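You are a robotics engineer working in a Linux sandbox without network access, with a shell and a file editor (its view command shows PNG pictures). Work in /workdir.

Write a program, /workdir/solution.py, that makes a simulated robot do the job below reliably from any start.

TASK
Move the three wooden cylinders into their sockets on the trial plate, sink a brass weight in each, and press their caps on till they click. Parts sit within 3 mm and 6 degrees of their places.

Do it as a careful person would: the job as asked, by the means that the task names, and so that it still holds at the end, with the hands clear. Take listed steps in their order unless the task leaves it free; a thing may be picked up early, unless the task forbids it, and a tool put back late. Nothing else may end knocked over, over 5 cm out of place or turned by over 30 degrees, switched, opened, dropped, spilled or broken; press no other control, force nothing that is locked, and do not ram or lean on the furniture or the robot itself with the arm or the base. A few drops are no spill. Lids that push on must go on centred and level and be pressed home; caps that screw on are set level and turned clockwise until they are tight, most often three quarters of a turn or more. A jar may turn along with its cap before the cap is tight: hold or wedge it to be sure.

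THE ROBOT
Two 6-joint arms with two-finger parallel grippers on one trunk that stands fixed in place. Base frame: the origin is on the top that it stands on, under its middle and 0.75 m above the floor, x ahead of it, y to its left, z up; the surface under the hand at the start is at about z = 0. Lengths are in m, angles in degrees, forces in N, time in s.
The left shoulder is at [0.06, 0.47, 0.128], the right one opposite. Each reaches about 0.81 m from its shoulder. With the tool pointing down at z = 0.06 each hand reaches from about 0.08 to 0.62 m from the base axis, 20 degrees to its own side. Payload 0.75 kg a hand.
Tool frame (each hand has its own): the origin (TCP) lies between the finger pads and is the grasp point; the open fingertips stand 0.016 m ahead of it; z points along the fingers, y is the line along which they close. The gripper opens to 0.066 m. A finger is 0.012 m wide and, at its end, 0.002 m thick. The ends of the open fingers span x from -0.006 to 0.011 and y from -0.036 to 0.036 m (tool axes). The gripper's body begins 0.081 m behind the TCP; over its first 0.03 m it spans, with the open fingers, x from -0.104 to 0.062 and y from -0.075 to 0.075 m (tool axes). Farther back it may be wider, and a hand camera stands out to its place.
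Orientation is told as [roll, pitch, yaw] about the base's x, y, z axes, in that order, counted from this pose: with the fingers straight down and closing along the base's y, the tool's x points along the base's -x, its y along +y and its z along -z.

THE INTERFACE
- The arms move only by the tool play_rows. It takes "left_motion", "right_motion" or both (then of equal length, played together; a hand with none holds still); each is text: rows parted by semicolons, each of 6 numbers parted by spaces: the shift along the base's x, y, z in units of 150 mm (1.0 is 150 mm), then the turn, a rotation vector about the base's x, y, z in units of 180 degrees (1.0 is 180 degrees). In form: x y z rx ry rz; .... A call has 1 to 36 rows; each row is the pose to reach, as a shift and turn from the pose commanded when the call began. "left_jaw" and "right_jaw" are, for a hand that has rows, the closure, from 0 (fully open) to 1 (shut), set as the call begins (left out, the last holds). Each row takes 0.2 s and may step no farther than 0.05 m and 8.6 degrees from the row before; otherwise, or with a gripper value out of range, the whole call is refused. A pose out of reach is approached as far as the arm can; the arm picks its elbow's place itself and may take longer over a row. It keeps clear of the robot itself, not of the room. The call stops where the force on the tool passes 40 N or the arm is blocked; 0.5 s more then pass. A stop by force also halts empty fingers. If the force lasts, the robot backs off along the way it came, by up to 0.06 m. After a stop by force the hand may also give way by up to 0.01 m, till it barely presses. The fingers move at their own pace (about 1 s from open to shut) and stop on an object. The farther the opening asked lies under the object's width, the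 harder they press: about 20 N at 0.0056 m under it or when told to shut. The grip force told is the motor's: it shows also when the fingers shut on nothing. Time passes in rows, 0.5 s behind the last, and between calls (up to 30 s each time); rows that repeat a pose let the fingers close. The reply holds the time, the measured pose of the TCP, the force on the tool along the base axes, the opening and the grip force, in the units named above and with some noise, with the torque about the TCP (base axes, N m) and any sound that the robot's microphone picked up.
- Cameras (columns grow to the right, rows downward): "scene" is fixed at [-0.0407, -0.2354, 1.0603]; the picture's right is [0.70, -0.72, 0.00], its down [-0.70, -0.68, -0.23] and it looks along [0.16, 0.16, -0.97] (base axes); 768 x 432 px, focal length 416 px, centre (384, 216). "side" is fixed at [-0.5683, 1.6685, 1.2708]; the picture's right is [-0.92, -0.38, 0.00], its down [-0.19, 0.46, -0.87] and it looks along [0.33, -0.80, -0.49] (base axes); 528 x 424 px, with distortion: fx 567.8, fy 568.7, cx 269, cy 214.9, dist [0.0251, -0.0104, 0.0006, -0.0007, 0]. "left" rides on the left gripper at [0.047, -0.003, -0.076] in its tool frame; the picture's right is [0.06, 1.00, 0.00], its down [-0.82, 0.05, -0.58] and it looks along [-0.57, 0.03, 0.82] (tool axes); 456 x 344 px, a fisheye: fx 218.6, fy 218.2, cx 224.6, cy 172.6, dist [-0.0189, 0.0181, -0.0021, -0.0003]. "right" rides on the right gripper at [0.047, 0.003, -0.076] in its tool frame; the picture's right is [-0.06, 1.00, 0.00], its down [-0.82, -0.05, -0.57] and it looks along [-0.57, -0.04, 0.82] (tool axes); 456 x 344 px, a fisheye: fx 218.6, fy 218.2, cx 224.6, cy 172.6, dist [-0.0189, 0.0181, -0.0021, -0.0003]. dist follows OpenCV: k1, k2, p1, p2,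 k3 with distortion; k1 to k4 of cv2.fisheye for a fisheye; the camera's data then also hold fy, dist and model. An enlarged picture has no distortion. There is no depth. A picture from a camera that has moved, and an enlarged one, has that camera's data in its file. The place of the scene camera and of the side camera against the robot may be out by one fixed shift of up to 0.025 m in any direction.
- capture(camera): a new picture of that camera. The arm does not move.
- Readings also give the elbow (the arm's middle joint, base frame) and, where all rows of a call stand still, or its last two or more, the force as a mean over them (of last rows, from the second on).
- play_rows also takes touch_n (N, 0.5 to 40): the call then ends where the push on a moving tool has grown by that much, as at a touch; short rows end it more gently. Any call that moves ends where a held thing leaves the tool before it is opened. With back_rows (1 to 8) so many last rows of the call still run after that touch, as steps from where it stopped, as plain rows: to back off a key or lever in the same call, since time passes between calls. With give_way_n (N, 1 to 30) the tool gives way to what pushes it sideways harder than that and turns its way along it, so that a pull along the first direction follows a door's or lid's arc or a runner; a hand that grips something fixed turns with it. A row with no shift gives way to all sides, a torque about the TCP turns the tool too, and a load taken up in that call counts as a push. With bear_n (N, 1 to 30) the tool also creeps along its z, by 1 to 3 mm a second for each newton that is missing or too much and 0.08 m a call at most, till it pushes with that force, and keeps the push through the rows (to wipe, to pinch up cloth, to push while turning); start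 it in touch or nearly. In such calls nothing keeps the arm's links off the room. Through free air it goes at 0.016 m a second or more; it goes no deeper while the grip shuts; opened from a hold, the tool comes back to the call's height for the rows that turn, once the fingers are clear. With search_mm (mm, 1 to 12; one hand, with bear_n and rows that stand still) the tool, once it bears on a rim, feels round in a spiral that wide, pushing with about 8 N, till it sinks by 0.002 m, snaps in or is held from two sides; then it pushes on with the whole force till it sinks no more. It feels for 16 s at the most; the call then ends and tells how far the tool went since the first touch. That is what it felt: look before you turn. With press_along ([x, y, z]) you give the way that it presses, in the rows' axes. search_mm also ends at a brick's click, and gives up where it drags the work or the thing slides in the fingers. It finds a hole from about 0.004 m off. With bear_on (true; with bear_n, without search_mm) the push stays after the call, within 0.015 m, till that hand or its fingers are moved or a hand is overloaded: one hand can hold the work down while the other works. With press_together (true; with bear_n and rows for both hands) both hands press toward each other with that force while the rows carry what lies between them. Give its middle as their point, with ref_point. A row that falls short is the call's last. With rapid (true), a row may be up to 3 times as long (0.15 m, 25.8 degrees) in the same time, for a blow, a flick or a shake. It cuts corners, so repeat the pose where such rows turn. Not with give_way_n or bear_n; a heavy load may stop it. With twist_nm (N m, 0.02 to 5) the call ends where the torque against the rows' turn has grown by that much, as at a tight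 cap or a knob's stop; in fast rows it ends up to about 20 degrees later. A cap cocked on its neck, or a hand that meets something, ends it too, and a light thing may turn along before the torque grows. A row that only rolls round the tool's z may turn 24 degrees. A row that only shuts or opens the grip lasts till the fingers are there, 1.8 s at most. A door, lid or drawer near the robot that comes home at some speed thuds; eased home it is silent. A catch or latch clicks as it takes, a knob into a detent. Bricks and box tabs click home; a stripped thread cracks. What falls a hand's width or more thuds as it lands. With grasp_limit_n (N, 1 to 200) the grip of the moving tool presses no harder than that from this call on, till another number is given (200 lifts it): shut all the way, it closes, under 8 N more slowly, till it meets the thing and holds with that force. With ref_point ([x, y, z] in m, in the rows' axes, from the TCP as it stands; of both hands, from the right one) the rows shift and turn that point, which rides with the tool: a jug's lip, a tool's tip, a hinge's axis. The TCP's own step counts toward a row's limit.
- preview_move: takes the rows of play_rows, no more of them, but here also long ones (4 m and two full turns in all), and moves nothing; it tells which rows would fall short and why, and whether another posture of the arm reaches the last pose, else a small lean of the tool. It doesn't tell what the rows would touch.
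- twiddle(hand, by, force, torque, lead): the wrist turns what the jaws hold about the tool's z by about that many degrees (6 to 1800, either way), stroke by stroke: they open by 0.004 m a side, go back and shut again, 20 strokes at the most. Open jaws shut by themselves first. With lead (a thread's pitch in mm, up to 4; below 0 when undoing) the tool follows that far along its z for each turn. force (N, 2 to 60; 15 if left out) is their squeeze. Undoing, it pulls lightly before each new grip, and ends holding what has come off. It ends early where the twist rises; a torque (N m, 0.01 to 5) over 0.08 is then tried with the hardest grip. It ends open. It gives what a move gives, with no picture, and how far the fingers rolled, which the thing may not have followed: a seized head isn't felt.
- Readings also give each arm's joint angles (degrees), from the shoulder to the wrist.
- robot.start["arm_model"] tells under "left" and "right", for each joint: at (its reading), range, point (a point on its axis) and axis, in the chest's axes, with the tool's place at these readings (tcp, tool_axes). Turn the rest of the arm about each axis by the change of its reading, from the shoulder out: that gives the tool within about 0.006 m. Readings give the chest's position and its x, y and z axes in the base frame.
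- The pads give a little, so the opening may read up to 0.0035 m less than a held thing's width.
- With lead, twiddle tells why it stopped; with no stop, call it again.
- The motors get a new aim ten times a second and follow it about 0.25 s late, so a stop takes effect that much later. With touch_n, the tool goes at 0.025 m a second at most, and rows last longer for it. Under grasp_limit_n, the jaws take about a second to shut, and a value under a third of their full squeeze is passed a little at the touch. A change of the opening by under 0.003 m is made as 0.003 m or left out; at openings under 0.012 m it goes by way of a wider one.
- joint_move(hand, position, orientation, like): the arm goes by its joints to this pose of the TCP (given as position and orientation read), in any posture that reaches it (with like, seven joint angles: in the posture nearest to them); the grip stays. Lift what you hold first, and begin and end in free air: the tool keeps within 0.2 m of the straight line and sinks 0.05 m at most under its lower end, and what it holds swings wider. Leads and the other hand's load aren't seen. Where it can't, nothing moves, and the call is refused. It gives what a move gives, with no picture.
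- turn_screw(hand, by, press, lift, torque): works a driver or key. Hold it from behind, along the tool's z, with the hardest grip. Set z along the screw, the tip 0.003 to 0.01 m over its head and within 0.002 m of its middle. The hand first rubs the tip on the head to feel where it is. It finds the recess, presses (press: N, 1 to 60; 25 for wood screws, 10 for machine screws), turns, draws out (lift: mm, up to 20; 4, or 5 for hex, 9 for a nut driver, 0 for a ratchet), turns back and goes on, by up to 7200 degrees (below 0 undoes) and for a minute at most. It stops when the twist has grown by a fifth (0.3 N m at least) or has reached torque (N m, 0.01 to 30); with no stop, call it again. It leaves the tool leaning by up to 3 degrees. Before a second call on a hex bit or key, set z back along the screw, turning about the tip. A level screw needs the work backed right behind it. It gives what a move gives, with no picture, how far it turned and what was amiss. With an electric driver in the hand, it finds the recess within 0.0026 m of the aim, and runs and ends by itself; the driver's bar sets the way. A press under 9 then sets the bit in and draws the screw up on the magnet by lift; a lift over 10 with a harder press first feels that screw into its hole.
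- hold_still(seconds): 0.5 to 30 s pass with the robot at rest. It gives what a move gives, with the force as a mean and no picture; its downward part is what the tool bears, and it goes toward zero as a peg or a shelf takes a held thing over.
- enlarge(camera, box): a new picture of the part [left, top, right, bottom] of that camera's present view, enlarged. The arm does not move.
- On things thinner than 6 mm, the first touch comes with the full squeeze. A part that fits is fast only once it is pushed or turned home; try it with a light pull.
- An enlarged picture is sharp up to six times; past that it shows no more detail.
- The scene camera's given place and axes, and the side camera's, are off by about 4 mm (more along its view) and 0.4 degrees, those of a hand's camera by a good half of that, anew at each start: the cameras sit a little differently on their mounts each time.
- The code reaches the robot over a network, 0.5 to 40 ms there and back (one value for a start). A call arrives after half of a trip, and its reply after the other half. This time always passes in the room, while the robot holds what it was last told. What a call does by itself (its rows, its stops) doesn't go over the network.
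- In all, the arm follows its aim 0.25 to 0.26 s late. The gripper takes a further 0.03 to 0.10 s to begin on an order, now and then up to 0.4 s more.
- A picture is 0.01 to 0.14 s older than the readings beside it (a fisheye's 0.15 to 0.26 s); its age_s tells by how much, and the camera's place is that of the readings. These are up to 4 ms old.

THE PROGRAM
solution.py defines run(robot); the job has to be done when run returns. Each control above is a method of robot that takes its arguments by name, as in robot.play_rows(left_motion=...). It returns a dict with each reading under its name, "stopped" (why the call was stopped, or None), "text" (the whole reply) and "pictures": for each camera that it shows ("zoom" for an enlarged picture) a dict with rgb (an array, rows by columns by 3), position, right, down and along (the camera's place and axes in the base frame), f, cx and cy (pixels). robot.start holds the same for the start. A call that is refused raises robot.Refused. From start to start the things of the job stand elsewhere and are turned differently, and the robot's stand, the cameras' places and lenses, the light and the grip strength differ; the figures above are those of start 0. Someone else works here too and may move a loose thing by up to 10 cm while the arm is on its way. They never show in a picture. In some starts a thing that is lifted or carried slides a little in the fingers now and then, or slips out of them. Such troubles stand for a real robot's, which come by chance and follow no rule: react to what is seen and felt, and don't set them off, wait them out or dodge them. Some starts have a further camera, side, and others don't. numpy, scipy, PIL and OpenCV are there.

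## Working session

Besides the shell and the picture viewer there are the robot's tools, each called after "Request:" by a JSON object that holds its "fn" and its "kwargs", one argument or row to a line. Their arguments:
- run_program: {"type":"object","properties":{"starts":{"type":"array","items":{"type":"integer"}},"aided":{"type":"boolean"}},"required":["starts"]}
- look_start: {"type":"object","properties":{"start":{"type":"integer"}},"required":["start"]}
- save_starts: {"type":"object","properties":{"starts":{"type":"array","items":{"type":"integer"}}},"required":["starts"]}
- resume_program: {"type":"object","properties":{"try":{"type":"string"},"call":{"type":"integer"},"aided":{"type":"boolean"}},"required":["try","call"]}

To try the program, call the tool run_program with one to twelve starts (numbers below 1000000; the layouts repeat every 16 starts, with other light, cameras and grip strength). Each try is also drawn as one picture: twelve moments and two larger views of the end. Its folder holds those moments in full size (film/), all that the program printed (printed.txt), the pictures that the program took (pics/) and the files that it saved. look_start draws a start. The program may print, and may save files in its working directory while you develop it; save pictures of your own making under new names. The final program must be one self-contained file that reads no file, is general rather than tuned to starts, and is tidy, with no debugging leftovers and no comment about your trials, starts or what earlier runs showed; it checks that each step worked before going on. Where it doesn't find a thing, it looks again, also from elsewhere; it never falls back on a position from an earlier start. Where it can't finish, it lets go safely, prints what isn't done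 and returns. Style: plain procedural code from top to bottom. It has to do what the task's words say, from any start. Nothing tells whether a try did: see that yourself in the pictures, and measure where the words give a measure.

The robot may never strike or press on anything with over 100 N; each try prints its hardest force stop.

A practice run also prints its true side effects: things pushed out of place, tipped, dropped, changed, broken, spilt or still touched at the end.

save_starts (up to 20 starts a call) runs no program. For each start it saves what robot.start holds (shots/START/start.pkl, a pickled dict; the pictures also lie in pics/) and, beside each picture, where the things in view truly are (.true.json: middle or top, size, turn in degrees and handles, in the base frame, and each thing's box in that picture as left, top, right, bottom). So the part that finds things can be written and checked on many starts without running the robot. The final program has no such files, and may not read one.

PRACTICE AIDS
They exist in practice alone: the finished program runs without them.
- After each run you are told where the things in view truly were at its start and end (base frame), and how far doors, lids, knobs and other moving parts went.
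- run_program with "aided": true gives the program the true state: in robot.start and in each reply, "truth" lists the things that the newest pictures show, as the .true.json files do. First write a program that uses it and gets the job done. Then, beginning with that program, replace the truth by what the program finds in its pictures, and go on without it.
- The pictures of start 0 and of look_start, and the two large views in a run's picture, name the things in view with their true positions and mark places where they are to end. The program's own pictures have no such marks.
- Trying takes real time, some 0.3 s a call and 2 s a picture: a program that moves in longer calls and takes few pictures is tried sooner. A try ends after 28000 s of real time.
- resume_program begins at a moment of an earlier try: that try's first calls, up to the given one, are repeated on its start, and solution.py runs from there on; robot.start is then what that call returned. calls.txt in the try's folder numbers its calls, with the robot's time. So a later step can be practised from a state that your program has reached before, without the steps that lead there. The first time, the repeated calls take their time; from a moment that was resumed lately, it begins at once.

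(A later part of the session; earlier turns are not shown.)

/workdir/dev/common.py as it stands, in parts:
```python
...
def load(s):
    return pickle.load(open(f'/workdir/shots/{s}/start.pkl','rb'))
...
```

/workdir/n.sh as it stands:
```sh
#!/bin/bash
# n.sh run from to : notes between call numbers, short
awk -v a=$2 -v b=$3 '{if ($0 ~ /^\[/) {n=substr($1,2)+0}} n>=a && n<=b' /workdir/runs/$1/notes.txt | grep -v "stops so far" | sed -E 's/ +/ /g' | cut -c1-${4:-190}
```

```bash
cd /workdir && for r in 0 3 6 8; do echo "--- $r"; grep -E "==|TROUBLE|left:" runs/015_start$r/notes.txt | cut -c1-210 | awk '!/out of reach/ || c++<1' ; done
```

```text
--- 0
[21 21s] == medium cylinder left tilt 10 room 30 from [0.316 0.147 0.075] [-0. -0.  1.] relay None
[130 115s] TROUBLE the medium cylinder does not go into its seat
[144 130s]   left: seated False support 1.00 home False clicked False
[145 130s] == medium cylinder left tilt 10 room 30 from [0.315 0.148 0.075] [ 0. -0.  1.] relay None
[189 172s]   left: seated True support 0.95 home True clicked False
[190 172s] == large cylinder right tilt -20 room 25 from [ 0.124 -0.345  0.09 ] [-0. -0.  1.] relay (array([0.33, 0.  , 0.  ]), array([0., 0., 1.]))
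[221 212s]   left: seated False support 0.97 home False clicked False
[222 212s] == large cylinder left tilt 20 room 30 from [0.328 0.002 0.09 ] [-0. -0.  1.] relay None
[274 264s]   left: seated True support 0.86 home True clicked False
[275 264s] == small cylinder left tilt -10 room 27 from [0.13  0.335 0.06 ] [-0. -0.  1.] relay (array([0.33, 0.  , 0.  ]), array([0., 0., 1.]))
[305 302s]   left: seated False support 0.99 home False clicked False
[306 302s] == small cylinder right tilt 10 room 30 from [0.327 0.001 0.06 ] [ 0. -0.  1.] relay None
[360 358s]   left: seated True support 0.97 home True clicked False
[361 358s] == medium weight right tilt 10 room 29 from [ 0.205 -0.234  0.025] [-0. -0.  1.] relay None
[373 372s] TROUBLE stopped in row 6 (right hand): the held thing left the tool; the commanded pose is now the measured one
[377 375s]   left: seated False support 0.99 home False clicked False
[378 375s] == medium weight right tilt 10 room 30 from [ 0.207 -0.238  0.026] [0. 0. 1.] relay None
[390 388s] TROUBLE stopped in row 6 (right hand): the held thing left the tool; the commanded pose is now the measured one
[394 392s]   left: seated False support 0.99 home False clicked False
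[395 392s] == medium weight right tilt 10 room 30 from [ 0.208 -0.241  0.025] [ 0. -0.  1.] relay None
[441 433s]   left: seated True support 0.92 home True clicked False
[442 433s] == small weight right tilt 10 room 30 from [ 0.096 -0.138  0.025] [-0.  0.  1.] relay None
[485 472s]   left: seated True support 0.89 home True clicked False
[486 472s] == large weight left tilt 5 room 24 from [ 0.099 -0.068  0.025] [-0. -0.  1.] relay None
[530 521s]   left: seated True support 0.86 home True clicked False
[531 521s] == small cap right tilt 10 room 30 from [ 0.264 -0.224  0.016] [-0. -0.  1.] relay None
[574 566s]   left: seated True support 0.95 home True clicked True
[575 566s] == large cap right tilt 30 room 30 from [ 0.238 -0.338  0.016] [-0. -0.  1.] relay None
[636 626s]   left: seated True support 0.90 home True clicked True
[637 626s] == medium cap left tilt 10 room 14 from [0.088 0.05  0.016] [ 0. -0.  1.] relay None
[695 688s]   left: seated True support 0.90 home True clicked True
--- 3
[105 45s] == medium cylinder right tilt 15 room 30 from [ 0.418 -0.07   0.075] [0. 0. 1.] relay None
[154 93s]   left: seated True support 0.94 home True clicked False
[155 93s] == large cylinder right tilt 10 room 30 from [ 0.332 -0.375  0.09 ] [0. 0. 1.] relay (array([0.14, 0.  , 0.  ]), array([0., 0., 1.]))
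[183 127s]   left: seated False support 0.96 home False clicked False
[184 127s] == large cylinder left tilt 10 room 30 from [ 0.138 -0.001  0.09 ] [-0.  0.  1.] relay None
[246 189s]   left: seated True support 0.84 home True clicked False
[247 189s] == small cylinder left tilt 10 room 30 from [0.434 0.283 0.06 ] [-0.  0.  1.] relay (array([0.14, 0.  , 0.  ]), array([0., 0., 1.]))
[274 220s]   left: seated False support 1.00 home False clicked False
[275 220s] == small cylinder right tilt 10 room 30 from [0.141 0.001 0.06 ] [-0. -0.  1.] relay None
[318 266s]   left: seated True support 0.91 home True clicked False
[319 266s] == large weight left tilt 10 room 30 from [0.209 0.29  0.026] [0. 0. 1.] relay None
[332 283s] TROUBLE stopped in row 6 (left hand): the held thing left the tool; the commanded pose is now the measured one
[336 286s]   left: seated False support 0.87 home False clicked False
[337 286s] == large weight left tilt 10 room 30 from [0.206 0.293 0.025] [-0.  0.  1.] relay None
[374 320s]   left: seated True support 0.87 home True clicked False
[375 320s] == medium weight right tilt 15 room 29 from [ 0.433 -0.203  0.026] [0. 0. 1.] relay None
[388 339s] TROUBLE stopped in row 6 (right hand): the held thing left the tool; the commanded pose is now the measured one
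[392 342s]   left: seated False support 0.98 home False clicked False
[393 342s] == medium weight right tilt 15 room 29 from [ 0.431 -0.205  0.026] [ 0. -0.  1.] relay None
[434 378s]   left: seated True support 0.92 home True clicked False
[435 378s] == small weight right tilt 15 room 30 from [ 0.443 -0.158  0.026] [0. 0. 1.] relay None
[477 415s]   left: seated True support 0.89 home True clicked False
[478 415s] == small cap right tilt 10 room 29 from [ 0.198 -0.347  0.016] [0. 0. 1.] relay None
[482 422s] TROUBLE the small cap is not where it was
[486 425s]   left: seated False support 0.00 home False clicked False
[501 425s] == medium cap left tilt 20 room 24 from [0.349 0.253 0.016] [-0.  0.  1.] relay None
[549 496s]   left: seated True support 0.86 home True clicked True
[550 496s] == large cap right tilt -10 room 30 from [ 0.116 -0.281  0.016] [0. 0. 1.] relay (array([ 0.18, -0.05,  0.  ]), array([0., 0., 1.]))
[581 540s]   left: seated False support 0.91 home False clicked False
[582 540s] == large cap left tilt 10 room 30 from [ 0.18  -0.051  0.016] [-0. -0.  1.] relay None
[623 591s]   left: seated True support 0.85 home True clicked True
[624 591s] == small cap left tilt 90 room -1013 from [0.388 0.012 0.018] [ 0.1  1.  -0. ] relay None
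[624 591s] TROUBLE the small cap is out of reach
[625 591s] == small cap left tilt 90 room -1013 from [0.388 0.012 0.018] [ 0.1  1.  -0. ] relay None
[626 591s] == small cap left tilt 90 room -1013 from [0.388 0.012 0.018] [ 0.1  1.  -0. ] relay None
[627 591s] == small cap left tilt 90 room -1013 from [0.388 0.012 0.018] [ 0.1  1.  -0. ] relay None
[628 591s] == small cap left tilt 90 room -1013 from [0.388 0.012 0.018] [ 0.1  1.  -0. ] relay None
[629 591s] == small cap left tilt 90 room -1013 from [0.388 0.012 0.018] [ 0.1  1.  -0. ] relay None
[630 591s] == small cap left tilt 90 room -1013 from [0.388 0.012 0.018] [ 0.1  1.  -0. ] relay None
[631 591s] == small cap left tilt 90 room -1013 from [0.388 0.012 0.018] [ 0.1  1.  -0. ] relay None
[632 591s] == small cap left tilt 90 room -1013 from [0.388 0.012 0.018] [ 0.1  1.  -0. ] relay None
[633 591s] == small cap left tilt 90 room -1013 from [0.388 0.012 0.018] [ 0.1  1.  -0. ] relay None
[634 591s] == small cap left tilt 90 room -1013 from [0.388 0.012 0.018] [ 0.1  1.  -0. ] relay None
[635 591s] == small cap left tilt 90 room -1013 from [0.388 0.012 0.018] [ 0.1  1.  -0. ] relay None
[636 591s] == small cap left tilt 90 room -1013 from [0.388 0.012 0.018] [ 0.1  1.  -0. ] relay None
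[637 591s] == small cap left tilt 90 room -1013 from [0.388 0.012 0.018] [ 0.1  1.  -0. ] relay None
--- 6
[21 21s] == large cylinder left tilt 10 room 30 from [ 0.129 -0.026  0.09 ] [-0. -0.  1.] relay None
[80 81s]   left: seated True support 0.93 home True clicked False
[81 81s] == small cylinder right tilt 20 room 30 from [0.066 0.116 0.06 ] [-0. -0.  1.] relay None
[130 135s]   left: seated True support 0.97 home True clicked False
[131 135s] == medium cylinder left tilt 10 room 30 from [0.403 0.162 0.075] [-0. -0.  1.] relay (array([0.14, 0.  , 0.  ]), array([0., 0., 1.]))
[163 174s]   left: seated False support 1.00 home False clicked False
[164 174s] == medium cylinder right tilt 10 room 30 from [ 0.139 -0.001  0.075] [-0.  0.  1.] relay None
[217 228s]   left: seated True support 1.00 home True clicked False
[218 228s] == small weight right tilt 10 room 30 from [ 0.334 -0.223  0.026] [ 0. -0.  1.] relay None
[230 243s] TROUBLE stopped in row 6 (right hand): the held thing left the tool; the commanded pose is now the measured one
[234 246s]   left: seated False support 0.95 home False clicked False
[235 246s] == small weight right tilt 10 room 30 from [ 0.331 -0.225  0.026] [ 0. -0.  1.] relay None
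[275 281s]   left: seated True support 0.89 home True clicked False
[276 281s] == medium weight right tilt 15 room 29 from [ 0.155 -0.31   0.026] [ 0. -0.  1.] relay None
[288 296s] TROUBLE stopped in row 6 (right hand): the held thing left the tool; the commanded pose is now the measured one
[292 299s]   left: seated False support 0.99 home False clicked False
[293 299s] == medium weight right tilt 15 room 29 from [ 0.155 -0.31   0.025] [0. 0. 1.] relay None
[305 312s] TROUBLE stopped in row 6 (right hand): the held thing left the tool; the commanded pose is now the measured one
[309 315s]   left: seated False support 0.99 home False clicked False
[310 315s] == medium weight right tilt 15 room 29 from [ 0.156 -0.31   0.025] [0. 0. 1.] relay None
[352 354s]   left: seated True support 0.90 home True clicked False
[353 354s] == large weight left tilt 30 room 28 from [0.416 0.037 0.025] [-0. -0.  1.] relay None
[395 400s]   left: seated True support 0.81 home True clicked False
[396 400s] == small cap right tilt 10 room 30 from [ 0.339 -0.486  0.016] [-0.  0.  1.] relay None
[403 412s] TROUBLE the small cap is not where it was
[407 415s]   left: seated False support 0.00 home False clicked False
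[411 415s] == small cap right tilt 10 room 30 from [ 0.295 -0.427  0.016] [-0.  0.  1.] relay None
[453 456s]   left: seated True support 0.92 home True clicked True
[454 456s] == medium cap left tilt 20 room 25 from [0.286 0.338 0.016] [-0. -0.  1.] relay None
[508 512s]   left: seated True support 0.84 home True clicked True
[509 512s] == large cap right tilt 10 room 30 from [ 0.436 -0.175  0.016] [-0.  0.  1.] relay (array([ 0.18, -0.03,  0.  ]), array([0., 0., 1.]))
[538 549s]   left: seated False support 0.96 home False clicked False
[539 549s] == large cap left tilt 10 room 30 from [ 0.18  -0.03   0.016] [-0. -0.  1.] relay None
[588 600s]   left: seated True support 0.93 home True clicked True
--- 8
[21 21s] == medium cylinder left tilt 10 room 30 from [0.302 0.306 0.075] [-0. -0.  1.] relay None
[76 77s]   left: seated True support 0.86 home True clicked False
[77 77s] == large cylinder right tilt 20 room 30 from [ 0.379 -0.022  0.09 ] [-0. -0.  1.] relay (array([0.13, 0.04, 0.  ]), array([0., 0., 1.]))
[108 117s]   left: seated False support 1.00 home False clicked False
[109 117s] == large cylinder left tilt 10 room 30 from [0.13  0.041 0.09 ] [-0.  0.  1.] relay None
[162 171s]   left: seated True support 1.00 home True clicked False
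[163 171s] == small cylinder left tilt 10 room 30 from [0.166 0.316 0.06 ] [-0. -0.  1.] relay (array([0.14, 0.  , 0.  ]), array([0., 0., 1.]))
[176 187s] TROUBLE stopped in row 7 (left hand): the held thing left the tool; the commanded pose is now the measured one
[180 191s]   left: seated False support 1.00 home False clicked False
[181 191s] == small cylinder left tilt 10 room 30 from [0.161 0.318 0.06 ] [-0.  0.  1.] relay (array([0.14, 0.  , 0.  ]), array([0., 0., 1.]))
[209 221s]   left: seated False support 0.99 home False clicked False
[210 221s] == small cylinder right tilt 10 room 30 from [0.138 0.001 0.06 ] [-0. -0.  1.] relay None
[224 242s] TROUBLE stopped in row 7 (right hand): the held thing left the tool; the commanded pose is now the measured one
[228 246s]   left: seated False support 0.00 home False clicked False
[232 246s] == small cylinder right tilt -80 room -4 from [ 0.243 -0.328  0.018] [-0.9 -0.5 -0. ] relay (array([ 0.04 , -0.14 ,  0.018]), array([1., 0., 0.]))
[262 287s]   left: seated False support 0.96 home False clicked False
[265 287s] == small cylinder right tilt 70 room 29 from [ 0.099 -0.142  0.018] [ 1. -0. -0.] relay (array([ 0.1 , -0.14,  0.  ]), array([0., 0., 1.]))
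[296 327s]   left: seated False support 0.84 home False clicked False
[298 327s] == small cylinder right tilt 10 room 30 from [ 0.101 -0.139  0.06 ] [-0.  0.  1.] relay None
[347 374s]   left: seated True support 0.87 home True clicked False
[348 374s] == large weight left tilt 10 room 30 from [0.457 0.316 0.025] [-0. -0.  1.] relay None
[387 414s]   left: seated True support 0.90 home True clicked False
[388 414s] == small weight right tilt 10 room 30 from [ 0.334 -0.198  0.026] [-0. -0.  1.] relay None
[431 456s]   left: seated True support 0.89 home True clicked False
[432 456s] == medium weight right tilt 20 room 30 from [ 0.391 -0.198  0.026] [-0. -0.  1.] relay None
[472 493s]   left: seated True support 0.82 home True clicked False
[473 493s] == small cap right tilt 25 room 28 from [ 0.094 -0.295  0.016] [-0.  0.  1.] relay None
[517 542s]   left: seated True support 0.95 home True clicked True
[518 542s] == large cap right tilt 5 room 30 from [ 0.221 -0.424  0.016] [0. 0. 1.] relay (array([ 0.1, -0.1,  0. ]), array([0., 0., 1.]))
[549 579s]   left: seated False support 0.94 home False clicked False
[550 579s] == large cap left tilt 10 room 30 from [ 0.1   -0.102  0.016] [-0. -0.  1.] relay None
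[599 632s]   left: seated True support 0.98 home True clicked True
[600 632s] == medium cap left tilt 20 room 18 from [0.175 0.141 0.016] [0. 0. 1.] relay None
[643 675s]   left: seated True support 0.87 home True clicked True
```

```bash
cd /workdir && ./n.sh 015_start0 361 396 200; sed -n 366,378p runs/015_start0/calls.txt | cut -c1-330
```

```text
[361 358s] == medium weight right tilt 10 room 29 from [ 0.205 -0.234 0.025] [-0. -0. 1.] relay None
[363 360s] travel right to [ 0.206 -0.234 0.098] room [37. 32. 32.]
[365 363s] look [-2. -0.5 0. ] [-0.1 0.8 0.2] p:0.99/123 t2:1.00/4 w1:0.96/81 w2:0.94/16 w0:0.83/23 c0:0.95/55 c2:1.00/38
[365 363s] pick off [ 2.3 -0.5 -60.5 -0.1 0.1 -0.6]
[367 365s] look [-1. 0.1 -0.1] [-0. -0.1 0.1] p:0.99/85 w1:0.93/100 w2:0.89/9 w0:0.91/11 c0:0.97/63 c2:1.00/43
[367 365s] pick off [ 1.9 0.4 1. 0.6 0.1 -0.2]
[369 367s] look [-1.1 0.5 -0.3] [ 0. -0.1 0.1] p:1.00/62 w1:0.98/126 c0:0.85/33 c2:1.00/50
[369 367s] pick off [0.3 0.7 0.2 0.1 0.1 0.5]
[372 370s] opening 0.0233 for 0.0238
[373 372s] STOPPED stopped in row 6 (right hand): the held thing left the tool; the commanded pose is now the measured one
[373 372s] TROUBLE stopped in row 6 (right hand): the held thing left the tool; the commanded pose is now the measured one
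[377 375s] look [ 1.1 -0.7 0.3] [-0. -0.1 -0.3] p:0.97/134 t2:0.86/7 w1:0.99/82 w2:0.93/14 w0:0.83/23 c0:0.95/56 c2:0.95/37
[377 375s] left: seated False support 0.99 home False clicked False
[378 375s] == medium weight right tilt 10 room 30 from [ 0.207 -0.238 0.026] [0. 0. 1.] relay None
[380 378s] travel right to [ 0.208 -0.237 0.098] room [35. 32. 32.]
[382 379s] look [ 0.1 -0.3 0.2] [ 0.1 -0. 0. ] p:0.97/67 w1:0.93/84 w2:1.00/34 w0:1.00/31 c0:0.97/60 c2:0.97/33
[382 379s] pick off [ -0.5 -1.2 -54.2 -0.5 -0.2 0.2]
[384 381s] look [-0.5 -0. -0.2] [0.1 0. 0.1] p:1.00/49 w1:0.92/101 w2:0.90/21 w0:1.00/16 c0:0.98/55 c2:1.00/41
[384 381s] pick off [ 0.1 0.4 1.9 0.2 -0.2 -0.5]
[386 383s] look [-0.9 0.4 -0.4] [-0. -0.1 0.1] p:1.00/40 w1:0.95/126 w2:0.89/9 w0:1.00/2 c0:0.70/47 c2:0.98/50
[386 383s] pick off [ 0.7 0.5 0.7 0.1 -0. -0.1]
[389 386s] opening 0.0233 for 0.0238
[390 388s] STOPPED stopped in row 6 (right hand): the held thing left the tool; the commanded pose is now the measured one
[390 388s] TROUBLE stopped in row 6 (right hand): the held thing left the tool; the commanded pose is now the measured one
[394 392s] look [ 1. -0.4 0.4] [ 0. 0. -0.1] p:1.00/68 w1:0.99/81 w2:0.97/31 w0:1.00/29 c0:0.97/59 c2:0.95/38
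[394 392s] left: seated False support 0.99 home False clicked False
[395 392s] == medium weight right tilt 10 room 30 from [ 0.208 -0.241 0.025] [ 0. -0. 1.] relay None
366 364.7 s play_rows
367 364.9 s capture
368 366.6 s play_rows
369 366.8 s capture
370 367.8 s play_rows
371 369.1 s play_rows
372 369.8 s play_rows
373 371.9 s play_rows
374 373.4 s play_rows
375 374.2 s play_rows
376 375.3 s play_rows
377 375.5 s capture
378 375.9 s capture
```

```bash
cd /workdir && cat dev/wrap.py; grep -l "left the tool" runs/*/printed.txt; grep -c "left the tool" runs/*/printed.txt | grep -v ":0"
```

```text
# ================================================================ development wrapper
import pickle, time, traceback, types, copy
LOG, NOTES, SNAPS, CLOCK = [], [], [], [0.0]
KN={'tall wooden cylinder':('tube',0),'medium wooden cylinder':('tube',1),'short wooden cylinder':('tube',2),'large brass weight':('weight',0),'medium brass weight':('weight',1),'small brass weight':('weight',2),'large cylinder cap':('cap',0),'medium cylinder cap':('cap',1),'small cylinder cap':('cap',2)}
np.set_printoptions(suppress=True, linewidth=200, legacy='1.25')
TRUTH = {}

def note(text):
    NOTES.append(f"[{len(LOG) - 1} {CLOCK[0]:.0f}s] {text}")

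def note_look(job, arm, views, camera, things, reach, tool):
    g = gap(tool, true_tool(arm))
    text = f"   look {(g[:3] * 1e3).round(1)} {(g[3:] / DEG).round(1)} " + " ".join(
        f"{t['kind'][0]}{t.get('size', '')}:{t['support']:.2f}/{t['shown']}" for t in things if t.get('shown', 0) > 0)
    if arm["held"]:
        p, G = arm["held"], arm["grip"]
        text += f" grip {(carry(G, (p['height'] - GRASP_DEPTH[p['kind']]) * UP) * 1e3).round(1)} {(np.arcsin(G[:2, 2]) / DEG).round(1)}"
    note(text)
    SNAPS.append(("fitted", len(LOG) - len(views), len(views), camera, [dict(t, seen=None) for t in things]))

def note_map(job):
    note("map " + " ".join(f"{p['kind'][0]}{p['size']}{((p['pose'][:2, 3] - (TRUTH[p['kind'], p['size']]['centre'][:2] if (p['kind'], p['size']) in TRUTH else 0)) * 1e3).round()}" for p in job["parts"]) + f" missing {missing_parts(job)}")

def _log(name, k, r):
    r2 = dict(r)
    r2["pictures"] = {c: dict(p, rgb=cv2.imencode(".png", p["rgb"])[1]) for c, p in r.get("pictures", {}).items()}
    LOG.append((name, k, r2))
    CLOCK[0] = r.get("time", CLOCK[0])
    for t in r.get("truth", []):
        TRUTH[KN.get(t["name"], t["name"])] = t
    if r.get("stopped"):
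        note(f"STOPPED {r['stopped']}")
    extra = [l for l in r["text"].split("\n") if not l.startswith(("time", "left", "right", "chest", "taken", "stopped", "stops so far", "hardest press"))]
    if extra and name not in ("capture", "enlarge"):
        note("TEXT " + " | ".join(extra)[:300])

def _snap(f):
    def g(job, *a, **k):
        SNAPS.append((f.__name__, len(LOG), copy.deepcopy((job, a, k), {id(job["robot"]): None})))
        return f(job, *a, **k)
    return g

for _n in ("look", "identify", "spot_parts", "travel", "choose_way"):
    globals()[_n] = _snap(globals()[_n])

_play = play
def play(arm, commands, *a, **k):
    r = _play(arm, commands, *a, **k)
    SNAPS.append(("play", len(LOG) - 1, arm["hand"], inverse(arm["hand"], np.array(commands)), arm["joints"], arm["sense"], arm["sag"], arm["offsets"], arm["held"] and (arm["held"]["kind"], arm["held"]["size"])))
    return r

_run = run
def run(robot):
    def method(name):
        def f(**k):
            r = getattr(robot, name)(**k)
            _log(name, k, r)
            return r
        return f
    proxy = types.SimpleNamespace(start=robot.start, Refused=robot.Refused, **{n: method(n) for n in ("play_rows", "capture", "enlarge", "hold_still", "preview_move", "joint_move")})
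    _log("start", {}, robot.start)
    t0, c0 = time.time(), time.process_time()
    try:
        _run(proxy)
    except Exception:
        note(traceback.format_exc())
        print(traceback.format_exc()[-300:])
    note(f"END real {time.time() - t0:.0f} cpu {time.process_time() - c0:.0f}")
    print(NOTES[-1])
    open("notes.txt", "w").write("\n".join(NOTES) + "\n")
    pickle.dump(SNAPS, open("snaps.pkl", "wb"))
    for i in range(0, len(LOG), 100):
        pickle.dump(LOG[i:i + 100], open(f"log{i // 100:02d}.pkl", "wb"))
runs/012_start15/printed.txt
runs/015_start0/printed.txt
runs/015_start3/printed.txt
runs/015_start6/printed.txt
runs/015_start8/printed.txt
runs/012_start15/printed.txt:1
runs/015_start0/printed.txt:2
runs/015_start3/printed.txt:2
runs/015_start6/printed.txt:3
runs/015_start8/printed.txt:2
```

```bash
cd /workdir/dev && cat tr.py; cat > calls.py <<'E'
import sys,pickle,glob,numpy as np
run=sys.argv[1]; a,b=int(sys.argv[2]),int(sys.argv[3])
L=[]
for f in sorted(glob.glob(f'../runs/{run}/log*.pkl')): L+=pickle.load(open(f,'rb'))
for i in range(a,b+1):
    n,k,r=L[i]
    if n!='play_rows': print(i,n); continue
    h='left' if 'left_motion' in k else 'right'
    rows=np.array([[float(x) for x in row.split()] for row in k[h+'_motion'].split(';')])
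    print(i,r['time'],h,'rows',len(rows),'last',(rows[-1,:3]*150).round(1),'jaw',k.get(h+'_jaw'),'pos',r[h+'_position'],'F',r[h+'_contact_force'],'open',r[h+'_opening'],'grip',r[h+'_grasp_force'],r['stopped'] and 'STOP')
E
python calls.py 015_start0 368 376; python calls.py 015_start0 386 392;python calls.py 015_start0 402 410; python calls.py 015_start8 172 178;  python calls.py 015_start8 220 226
```

```text
# tr.py run from to [names] : truth changes over calls
from lib import *
L,S=runlog(sys.argv[1]);last={}
for i,(n,k,r) in enumerate(L):
    for t in r.get('truth',[]):
        if t['name'] in KN:
            key=KN[t['name']];c=np.array(t['centre']);tl=t.get('tilt',0)
            if key in last and int(sys.argv[2])<=i<=int(sys.argv[3]) and (np.linalg.norm(c-last[key][0])>0.0005 or abs(tl-last[key][1])>0.5): print(i,n,key,c*1e3,tl)
            last[key]=(c,tl)
368 366.6 right rows 5 last [  1.5  -0.8 -32. ] jaw None pos [0.2128, -0.2448, 0.043] F [-0.3, 2.3, 3.4] open 0.0453 grip 0.0 None
369 capture
370 367.8 right rows 1 last [1.  3.1 3.3] jaw None pos [0.2134, -0.2448, 0.0422] F [0.4, 1.3, 0.4] open 0.0453 grip 0.0 None
371 369.1 right rows 2 last [0. 0. 0.] jaw 1.0 pos [0.2138, -0.2447, 0.0423] F [2.2, 4.9, 1.1] open 0.0233 grip 20.1 None
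372 369.8 right rows 1 last [0. 0. 0.] jaw None pos [0.2138, -0.2447, 0.0423] F [1.4, 4.2, 0.3] open 0.0233 grip 19.9 None
373 371.9 right rows 6 last [ 1.2  3.2 58.3] jaw None pos [0.2128, -0.2445, 0.0934] F [1.6, -0.1, 0.4] open 0.0 grip 15.6 STOP
374 373.4 right rows 2 last [0. 0. 0.] jaw 0.30606060606060603 pos [0.2124, -0.2435, 0.0932] F [-0.6, 1.9, 1.7] open 0.0453 grip 0.0 None
375 374.2 right rows 1 last [0. 0. 0.] jaw None pos [0.2124, -0.2435, 0.0932] F [0.4, 3.1, 0.9] open 0.0453 grip 0.1 None
376 375.3 right rows 3 last [ 0.9  6.  11.4] jaw None pos [0.2108, -0.2395, 0.0991] F [-1.1, -0.7, -5.4] open 0.0453 grip 0.0 None
386 capture
387 384.1 right rows 1 last [2.4 2.2 3.3] jaw None pos [0.2132, -0.2479, 0.0421] F [1.6, -1.1, -0.2] open 0.0453 grip 0.1 None
388 385.6 right rows 2 last [0. 0. 0.] jaw 1.0 pos [0.2131, -0.2477, 0.0421] F [1.1, 2.2, 0.5] open 0.0233 grip 20.6 None
389 386.4 right rows 1 last [0. 0. 0.] jaw None pos [0.2131, -0.2477, 0.0421] F [2.0, 3.1, 0.7] open 0.0233 grip 19.6 None
390 388.5 right rows 6 last [ 0.8  2.5 58.5] jaw None pos [0.213, -0.2475, 0.0926] F [2.0, 0.6, 1.2] open 0.0 grip 15.7 STOP
391 390.0 right rows 2 last [0. 0. 0.] jaw 0.30606060606060603 pos [0.2134, -0.2473, 0.0926] F [1.8, 0.6, 1.2] open 0.0455 grip 0.0 None
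392 390.7 right rows 1 last [0. 0. 0.] jaw None pos [0.2133, -0.2473, 0.0926] F [2.2, 0.5, 0.5] open 0.0455 grip 0.0 None
402 399.1 right rows 5 last [  0.7  -0.6 -32.5] jaw None pos [0.2143, -0.2505, 0.0423] F [-0.3, 2.4, 4.6] open 0.0455 grip 0.0 None
403 capture
404 400.2 right rows 1 last [0.8 2.9 3.2] jaw None pos [0.2146, -0.2513, 0.0424] F [0.7, 0.5, 0.0] open 0.0455 grip 0.0 None
405 400.9 right rows 1 last [-0.2  1.   0.1] jaw None pos [0.214, -0.2513, 0.0421] F [-1.5, -1.5, -0.9] open 0.0455 grip 0.0 None
406 401.7 right rows 1 last [0.2 1.  0.1] jaw None pos [0.2146, -0.2499, 0.0422] F [-0.4, 0.7, -1.0] open 0.0455 grip 0.1 None
407 403.0 right rows 2 last [0. 0. 0.] jaw 1.0 pos [0.2143, -0.2501, 0.0423] F [-0.6, -2.2, -0.8] open 0.0233 grip 19.8 None
408 403.7 right rows 1 last [0. 0. 0.] jaw None pos [0.2144, -0.2501, 0.0423] F [0.4, -2.5, 0.0] open 0.0233 grip 19.8 None
409 405.5 right rows 6 last [ 0.8  1.  58.8] jaw None pos [0.2132, -0.2511, 0.0951] F [-0.5, -1.4, -8.0] open 0.0233 grip 19.7 None
410 capture
172 182.2 left rows 1 last [ 2.2 -3.2  3.2] jaw None pos [0.1666, 0.3155, 0.0974] F [2.7, -3.0, 0.2] open 0.0576 grip 0.2 None
173 182.9 left rows 1 last [ 0.2 -0.9  0.1] jaw None pos [0.1668, 0.3143, 0.0982] F [0.0, 0.9, 1.2] open 0.0576 grip 0.1 None
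174 184.2 left rows 2 last [0. 0. 0.] jaw 1.0 pos [0.1669, 0.3138, 0.0982] F [-1.1, -2.1, 0.4] open 0.0348 grip 32.9 None
175 185.0 left rows 1 last [0. 0. 0.] jaw None pos [0.1669, 0.3138, 0.0982] F [-1.5, -1.7, -0.4] open 0.0344 grip 33.3 None
176 187.2 left rows 7 last [ 2.2 -1.9 73.7] jaw None pos [0.1681, 0.3145, 0.1613] F [-0.8, 0.8, -1.1] open 0.0 grip 25.8 STOP
177 188.7 left rows 2 last [0. 0. 0.] jaw 0.12121212121212133 pos [0.1691, 0.3141, 0.1613] F [2.1, -0.5, 0.8] open 0.0584 grip 0.0 None
178 189.4 left rows 1 last [0. 0. 0.] jaw None pos [0.1691, 0.3141, 0.1613] F [2.1, -0.7, 1.1] open 0.0584 grip 0.1 None
220 237.0 right rows 1 last [0.4 2.5 5.2] jaw None pos [0.1372, -0.0007, 0.0982] F [-1.1, 0.4, 1.6] open 0.058 grip 0.0 None
221 237.8 right rows 1 last [ 1.2 -0.4 -0. ] jaw None pos [0.138, -0.0009, 0.0983] F [-1.3, -1.7, 0.0] open 0.058 grip 0.0 None
222 239.1 right rows 2 last [0. 0. 0.] jaw 1.0 pos [0.1389, -0.0009, 0.0983] F [-1.0, -2.5, -0.3] open 0.0352 grip 33.1 None
223 239.8 right rows 1 last [0. 0. 0.] jaw None pos [0.1391, -0.0009, 0.0983] F [0.8, -2.4, 0.2] open 0.0352 grip 32.7 None
224 242.2 right rows 7 last [-1.5  1.4 76.4] jaw None pos [0.1391, 0.0013, 0.164] F [0.1, -1.7, -0.5] open 0.0 grip 24.9 STOP
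225 243.9 right rows 2 last [0. 0. 0.] jaw 0.12121212121212133 pos [0.139, 0.0013, 0.164] F [0.4, 3.3, 0.5] open 0.058 grip 0.0 None
226 244.6 right rows 1 last [0. 0. 0.] jaw None pos [0.139, 0.0013, 0.1639] F [0.8, 2.4, 1.5] open 0.058 grip 0.1 None
```

```bash
cd /workdir && ./n.sh 015_start0 21 132 190
```

```text
[21 21s] == medium cylinder left tilt 10 room 30 from [0.316 0.147 0.075] [-0. -0. 1.] relay None
[21 21s] travel right to [ 0.28 -0.47 0.32] room [76. 76. 82.]
[24 28s] travel left to [0.316 0.147 0.197] room [83. 32. 32.]
[26 31s] look [ 2.2 3. -0.4] [ 0.3 0.2 -0. ] p:0.96/250 t1:1.00/128 w2:0.94/18 w0:1.00/37
[26 31s] pick off [ 3.2 -5.4 -62.8 -0.8 -0.6 0.7]
[28 33s] look [ 0.1 0.2 -0. ] [ 0. 0. -0.] p:0.96/250 t1:1.00/148 w2:0.95/19 w0:1.00/28
[28 33s] pick off [ 1.3 -1.2 0.2 0.1 0.1 0.4]
[30 35s] look [-0.1 -0. -0.6] [-0.1 0. 0.1] p:0.96/242 t1:0.79/234 w2:1.00/3 w0:1.00/10
[30 35s] pick off [ 1.3 -0.8 1. 0.1 0.1 0.4]
[35 40s] opening 0.0425 for 0.044
[37 42s] look [0.5 0.3 0.4] [0. 0.1 0. ] p:0.97/243 t1:0.86/233 w2:0.97/29 w0:1.00/31 grip [ 3.3 -0. 10.5] [-10.4 0.1]
[38 42s] travel left to [ 0.211 -0.017 0.205] room [55. 34. 34.]
[40 45s] look [-0.4 -1.5 -0.2] [-0.2 0. 0. ] p:0.90/108 t1:0.84/215 w1:1.00/4 w2:0.97/37 w0:1.00/54 c0:1.00/22 grip [ 4.1 -0.1 16.4] [-7.1 0.1]
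[45 49s] look [-0.8 0.3 -1.1] [-0. -0.1 -0.1] p:0.99/119 t1:0.92/200 w1:0.85/41 w2:0.95/22 w0:0.98/62 c0:1.00/23 c2:1.00/13 grip [ 4.4 -0. 21.1] [-5.6 -0. ]
[45 49s] hover 31 off [ 0.1 -2.7 -6.4] lean 1.5
[52 54s] look [0. 0.2 0. ] [0. 0. 0.] p:0.98/128 t1:0.84/204 w1:0.89/37 w2:0.92/24 w0:0.97/59 c0:1.00/23 c2:1.00/15 grip [ 4.3 -0. 21. ] [-5.6 -0. ]
[52 54s] hover 31 off [-1.4 -0.4 -0.9] lean 0.3
[57 57s] look [-0.1 0. 0. ] [-0.1 0. -0. ] p:0.98/119 t1:0.84/204 w1:0.97/38 w2:1.00/19 w0:1.00/60 c0:1.00/23 c2:1.00/17 grip [ 4.3 -0. 21. ] [-5.6 -0. ]
[57 57s] hover 25 off [ 0.1 -1.7 -1.4] lean 0.2
[70 69s] lower False [-0.8 1.3 -2.6]
[75 72s] look [ 0.4 0.1 -0.2] [-0. -0.1 -0. ] p:0.98/125 t1:0.87/201 w1:0.90/31 w2:1.00/19 w0:0.97/59 c0:1.00/23 c2:1.00/17 grip [ 4.3 -0. 21. ] [-5.4 -0. ]
[75 72s] hover 25 off [ 1.5 -0.5 0.5] lean 0.4
[80 77s] lower False [-0.4 1.7 4.6]
[84 78s] look [-0.2 -0.1 0.5] [-0. 0. 0.] p:0.97/128 t1:0.83/201 w1:0.93/41 w2:1.00/20 w0:1.00/60 c0:1.00/23 c2:1.00/20 grip [ 4.3 -0. 21. ] [-5.4 -0. ]
[84 78s] hover 25 off [-0.9 -0.3 -1. ] lean 0.2
[92 86s] lower False [ 0.9 -0.6 3.3]
[94 86s] look [-0. 0.4 0.1] [-0. 0. -0.] p:0.98/125 t1:0.85/201 w1:0.88/32 w2:1.00/18 w0:0.95/59 c0:1.00/23 c2:1.00/20 grip [ 4.3 -0. 21. ] [-5.4 0. ]
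[94 86s] hover 25 off [ 0.9 -0.3 -1.6] lean 0.2
[102 94s] lower False [1.1 0.7 1.6]
[107 96s] look [-0.1 -0.2 -0.3] [-0. 0. 0.] p:0.98/125 t1:0.85/202 w1:0.86/35 w2:1.00/19 w0:0.98/59 c0:1.00/23 c2:1.00/19 grip [ 4.3 -0. 21. ] [-5.4 0. ]
[107 96s] hover 25 off [0.6 0.1 0.5] lean 0.1
[111 101s] lower False [-1.6 -1.5 5. ]
[115 102s] look [0.3 0. 0.1] [ 0. -0. -0.] p:0.97/125 t1:0.84/202 w1:0.85/41 w2:1.00/17 w0:1.00/60 c0:1.00/23 c2:1.00/20 grip [ 4.2 -0. 21. ] [-5.4 -0. ]
[115 102s] hover 25 off [-0.5 -0.4 -4. ] lean 0.2
[120 106s] look [-0.3 0.3 -0.2] [ 0. 0. -0.1] p:0.96/126 t1:0.84/202 w1:0.84/32 w2:1.00/19 w0:0.98/59 c0:0.96/23 c2:1.00/17 grip [ 4.2 -0. 21. ] [-5.4 0. ]
[120 106s] hover 25 off [-0.1 -0.9 -0.2] lean 0.2
[130 115s] lower False [-0.8 -1.7 0.9]
[130 115s] TROUBLE the medium cylinder does not go into its seat
[131 116s] travel left to [0.318 0.145 0.197] room [27. 27. 49.]
```

```bash
cd /workdir && grep -E "==|TROUBLE|left:" runs/015_start15/notes.txt | cut -c1-200 | head -40; ./n.sh 015_start3 478 502 220
```

```text
[21 20s] == medium cylinder right tilt 10 room 30 from [ 0.191 -0.092  0.075] [0. 0. 1.] relay None
[71 65s]   left: seated True support 0.97 home True clicked False
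[72 65s] == large cylinder right tilt 20 room 29 from [ 0.181 -0.327  0.09 ] [0. 0. 1.] relay None
[120 112s]   left: seated True support 0.91 home True clicked False
[121 112s] == small cylinder left tilt 20 room 29 from [0.162 0.262 0.06 ] [0. 0. 1.] relay (array([ 0.21, -0.06,  0.  ]), array([0., 0., 1.]))
[156 156s]   left: seated False support 0.98 home False clicked False
[157 156s] == small cylinder right tilt 10 room 29 from [ 0.208 -0.06   0.06 ] [ 0. -0.  1.] relay None
[201 202s]   left: seated True support 0.93 home True clicked False
[202 202s] == large weight left tilt 10 room 29 from [0.232 0.025 0.025] [0. 0. 1.] relay None
[241 244s]   left: seated True support 0.88 home True clicked False
[242 244s] == medium weight right tilt -0 room 29 from [ 0.216 -0.446  0.025] [-0.  0.  1.] relay None
[290 293s]   left: seated True support 0.91 home True clicked False
[291 293s] == small weight right tilt 10 room 29 from [ 0.27  -0.298  0.025] [0. 0. 1.] relay None
[336 334s]   left: seated True support 0.93 home True clicked False
[337 334s] == medium cap left tilt 10 room 30 from [0.072 0.248 0.016] [ 0. -0.  1.] relay None
[381 381s]   left: seated True support 0.92 home True clicked True
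[382 381s] == large cap right tilt 25 room 29 from [ 0.152 -0.239  0.016] [-0.  0.  1.] relay None
[401 407s] TROUBLE the seat of the large cap does not show
[415 424s]   left: seated False support 0.68 home False clicked False
[417 424s] == large cap right tilt 25 room 29 from [ 0.152 -0.241  0.016] [-0. -0.  1.] relay None
[433 441s] TROUBLE the seat of the large cap does not show
[448 460s]   left: seated False support 0.72 home False clicked False
[449 460s] == large cap right tilt 25 room 29 from [ 0.154 -0.242  0.016] [-0. -0.  1.] relay None
[465 477s] TROUBLE the seat of the large cap does not show
[479 494s]   left: seated False support 0.86 home False clicked False
[480 494s] == large cap right tilt 25 room 29 from [ 0.155 -0.242  0.016] [-0. -0.  1.] relay None
[496 511s] TROUBLE the seat of the large cap does not show
[510 529s]   left: seated False support 0.89 home False clicked False
[511 529s] == large cap right tilt 25 room 29 from [ 0.158 -0.242  0.016] [-0. -0.  1.] relay None
[527 546s] TROUBLE the seat of the large cap does not show
[541 563s]   left: seated False support 0.72 home False clicked False
[542 563s] == large cap right tilt 25 room 29 from [ 0.159 -0.244  0.016] [-0. -0.  1.] relay None
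[559 580s] TROUBLE the seat of the large cap does not show
[573 598s]   left: seated False support 0.89 home False clicked False
[574 598s] == large cap right tilt 25 room 29 from [ 0.158 -0.246  0.016] [-0. -0.  1.] relay None
[590 616s] TROUBLE the seat of the large cap does not show
[604 633s]   left: seated False support 0.73 home False clicked False
[605 633s] == large cap right tilt 25 room 29 from [ 0.157 -0.248  0.016] [-0.  0.  1.] relay None
[621 651s] TROUBLE the seat of the large cap does not show
[635 669s]   left: seated False support 0.80 home False clicked False
[478 415s] == small cap right tilt 10 room 29 from [ 0.198 -0.347 0.016] [0. 0. 1.] relay None
[480 419s] travel right to [ 0.198 -0.346 0.079] room [42. 32. 32.]
[482 422s] look [-1.5 -3.5 2.1] [-0.3 -0.4 0.1] p:0.74/128 t0:1.00/16 t2:0.74/58 t1:0.79/28 w1:0.50/2 w2:0.56/16 c2:0.10/52 c1:0.50/4 c0:1.00/30
[482 422s] TROUBLE the small cap is not where it was
[486 425s] look [-0. -0.1 -0.1] [ 0. -0. 0.1] p:0.75/129 t0:0.94/17 t2:0.72/58 t1:0.66/35 w1:0.75/4 w2:0.56/16 c2:0.00/50 c1:1.00/4 c0:1.00/31
[486 425s] left: seated False support 0.00 home False clicked False
[487 425s] spot cap [ 0.198 -0.347] right 0.00
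[489 425s] spot cap [ 0.157 -0.389] scene 0.00
[490 425s] spot cap [0.589 0.553] scene 0.00
[491 425s] spot cap [0.616 0.556] scene 0.00
[492 425s] spot cap [0.55 0.556] scene 0.00
[493 425s] spot cap [0.469 0.049] scene 0.00 2L:0.53,0.0,0.0
[494 425s] spot cap [ 0.376 -0.068] scene 0.00
[495 425s] spot cap [0.556 0.559] scene 0.00
[496 425s] spot cap [0.526 0.559] scene 0.00
[497 425s] spot cap [0.148 0.562] scene 0.00 2L:0.57,0.2,1.0
[498 425s] spot cap [-0.062 0.553] scene 0.00 2L:0.76,0.4,0.8
[499 425s] spot cap [0.583 0.559] scene 0.00
[500 425s] spot cap [0.385 0.031] scene 0.60 2L:0.60,1.0,1.0
[501 425s] == medium cap left tilt 20 room 24 from [0.349 0.253 0.016] [-0. 0. 1.] relay None
[501 425s] travel right to [ 0.28 -0.47 0.32] room [40. 40. 83.]
```

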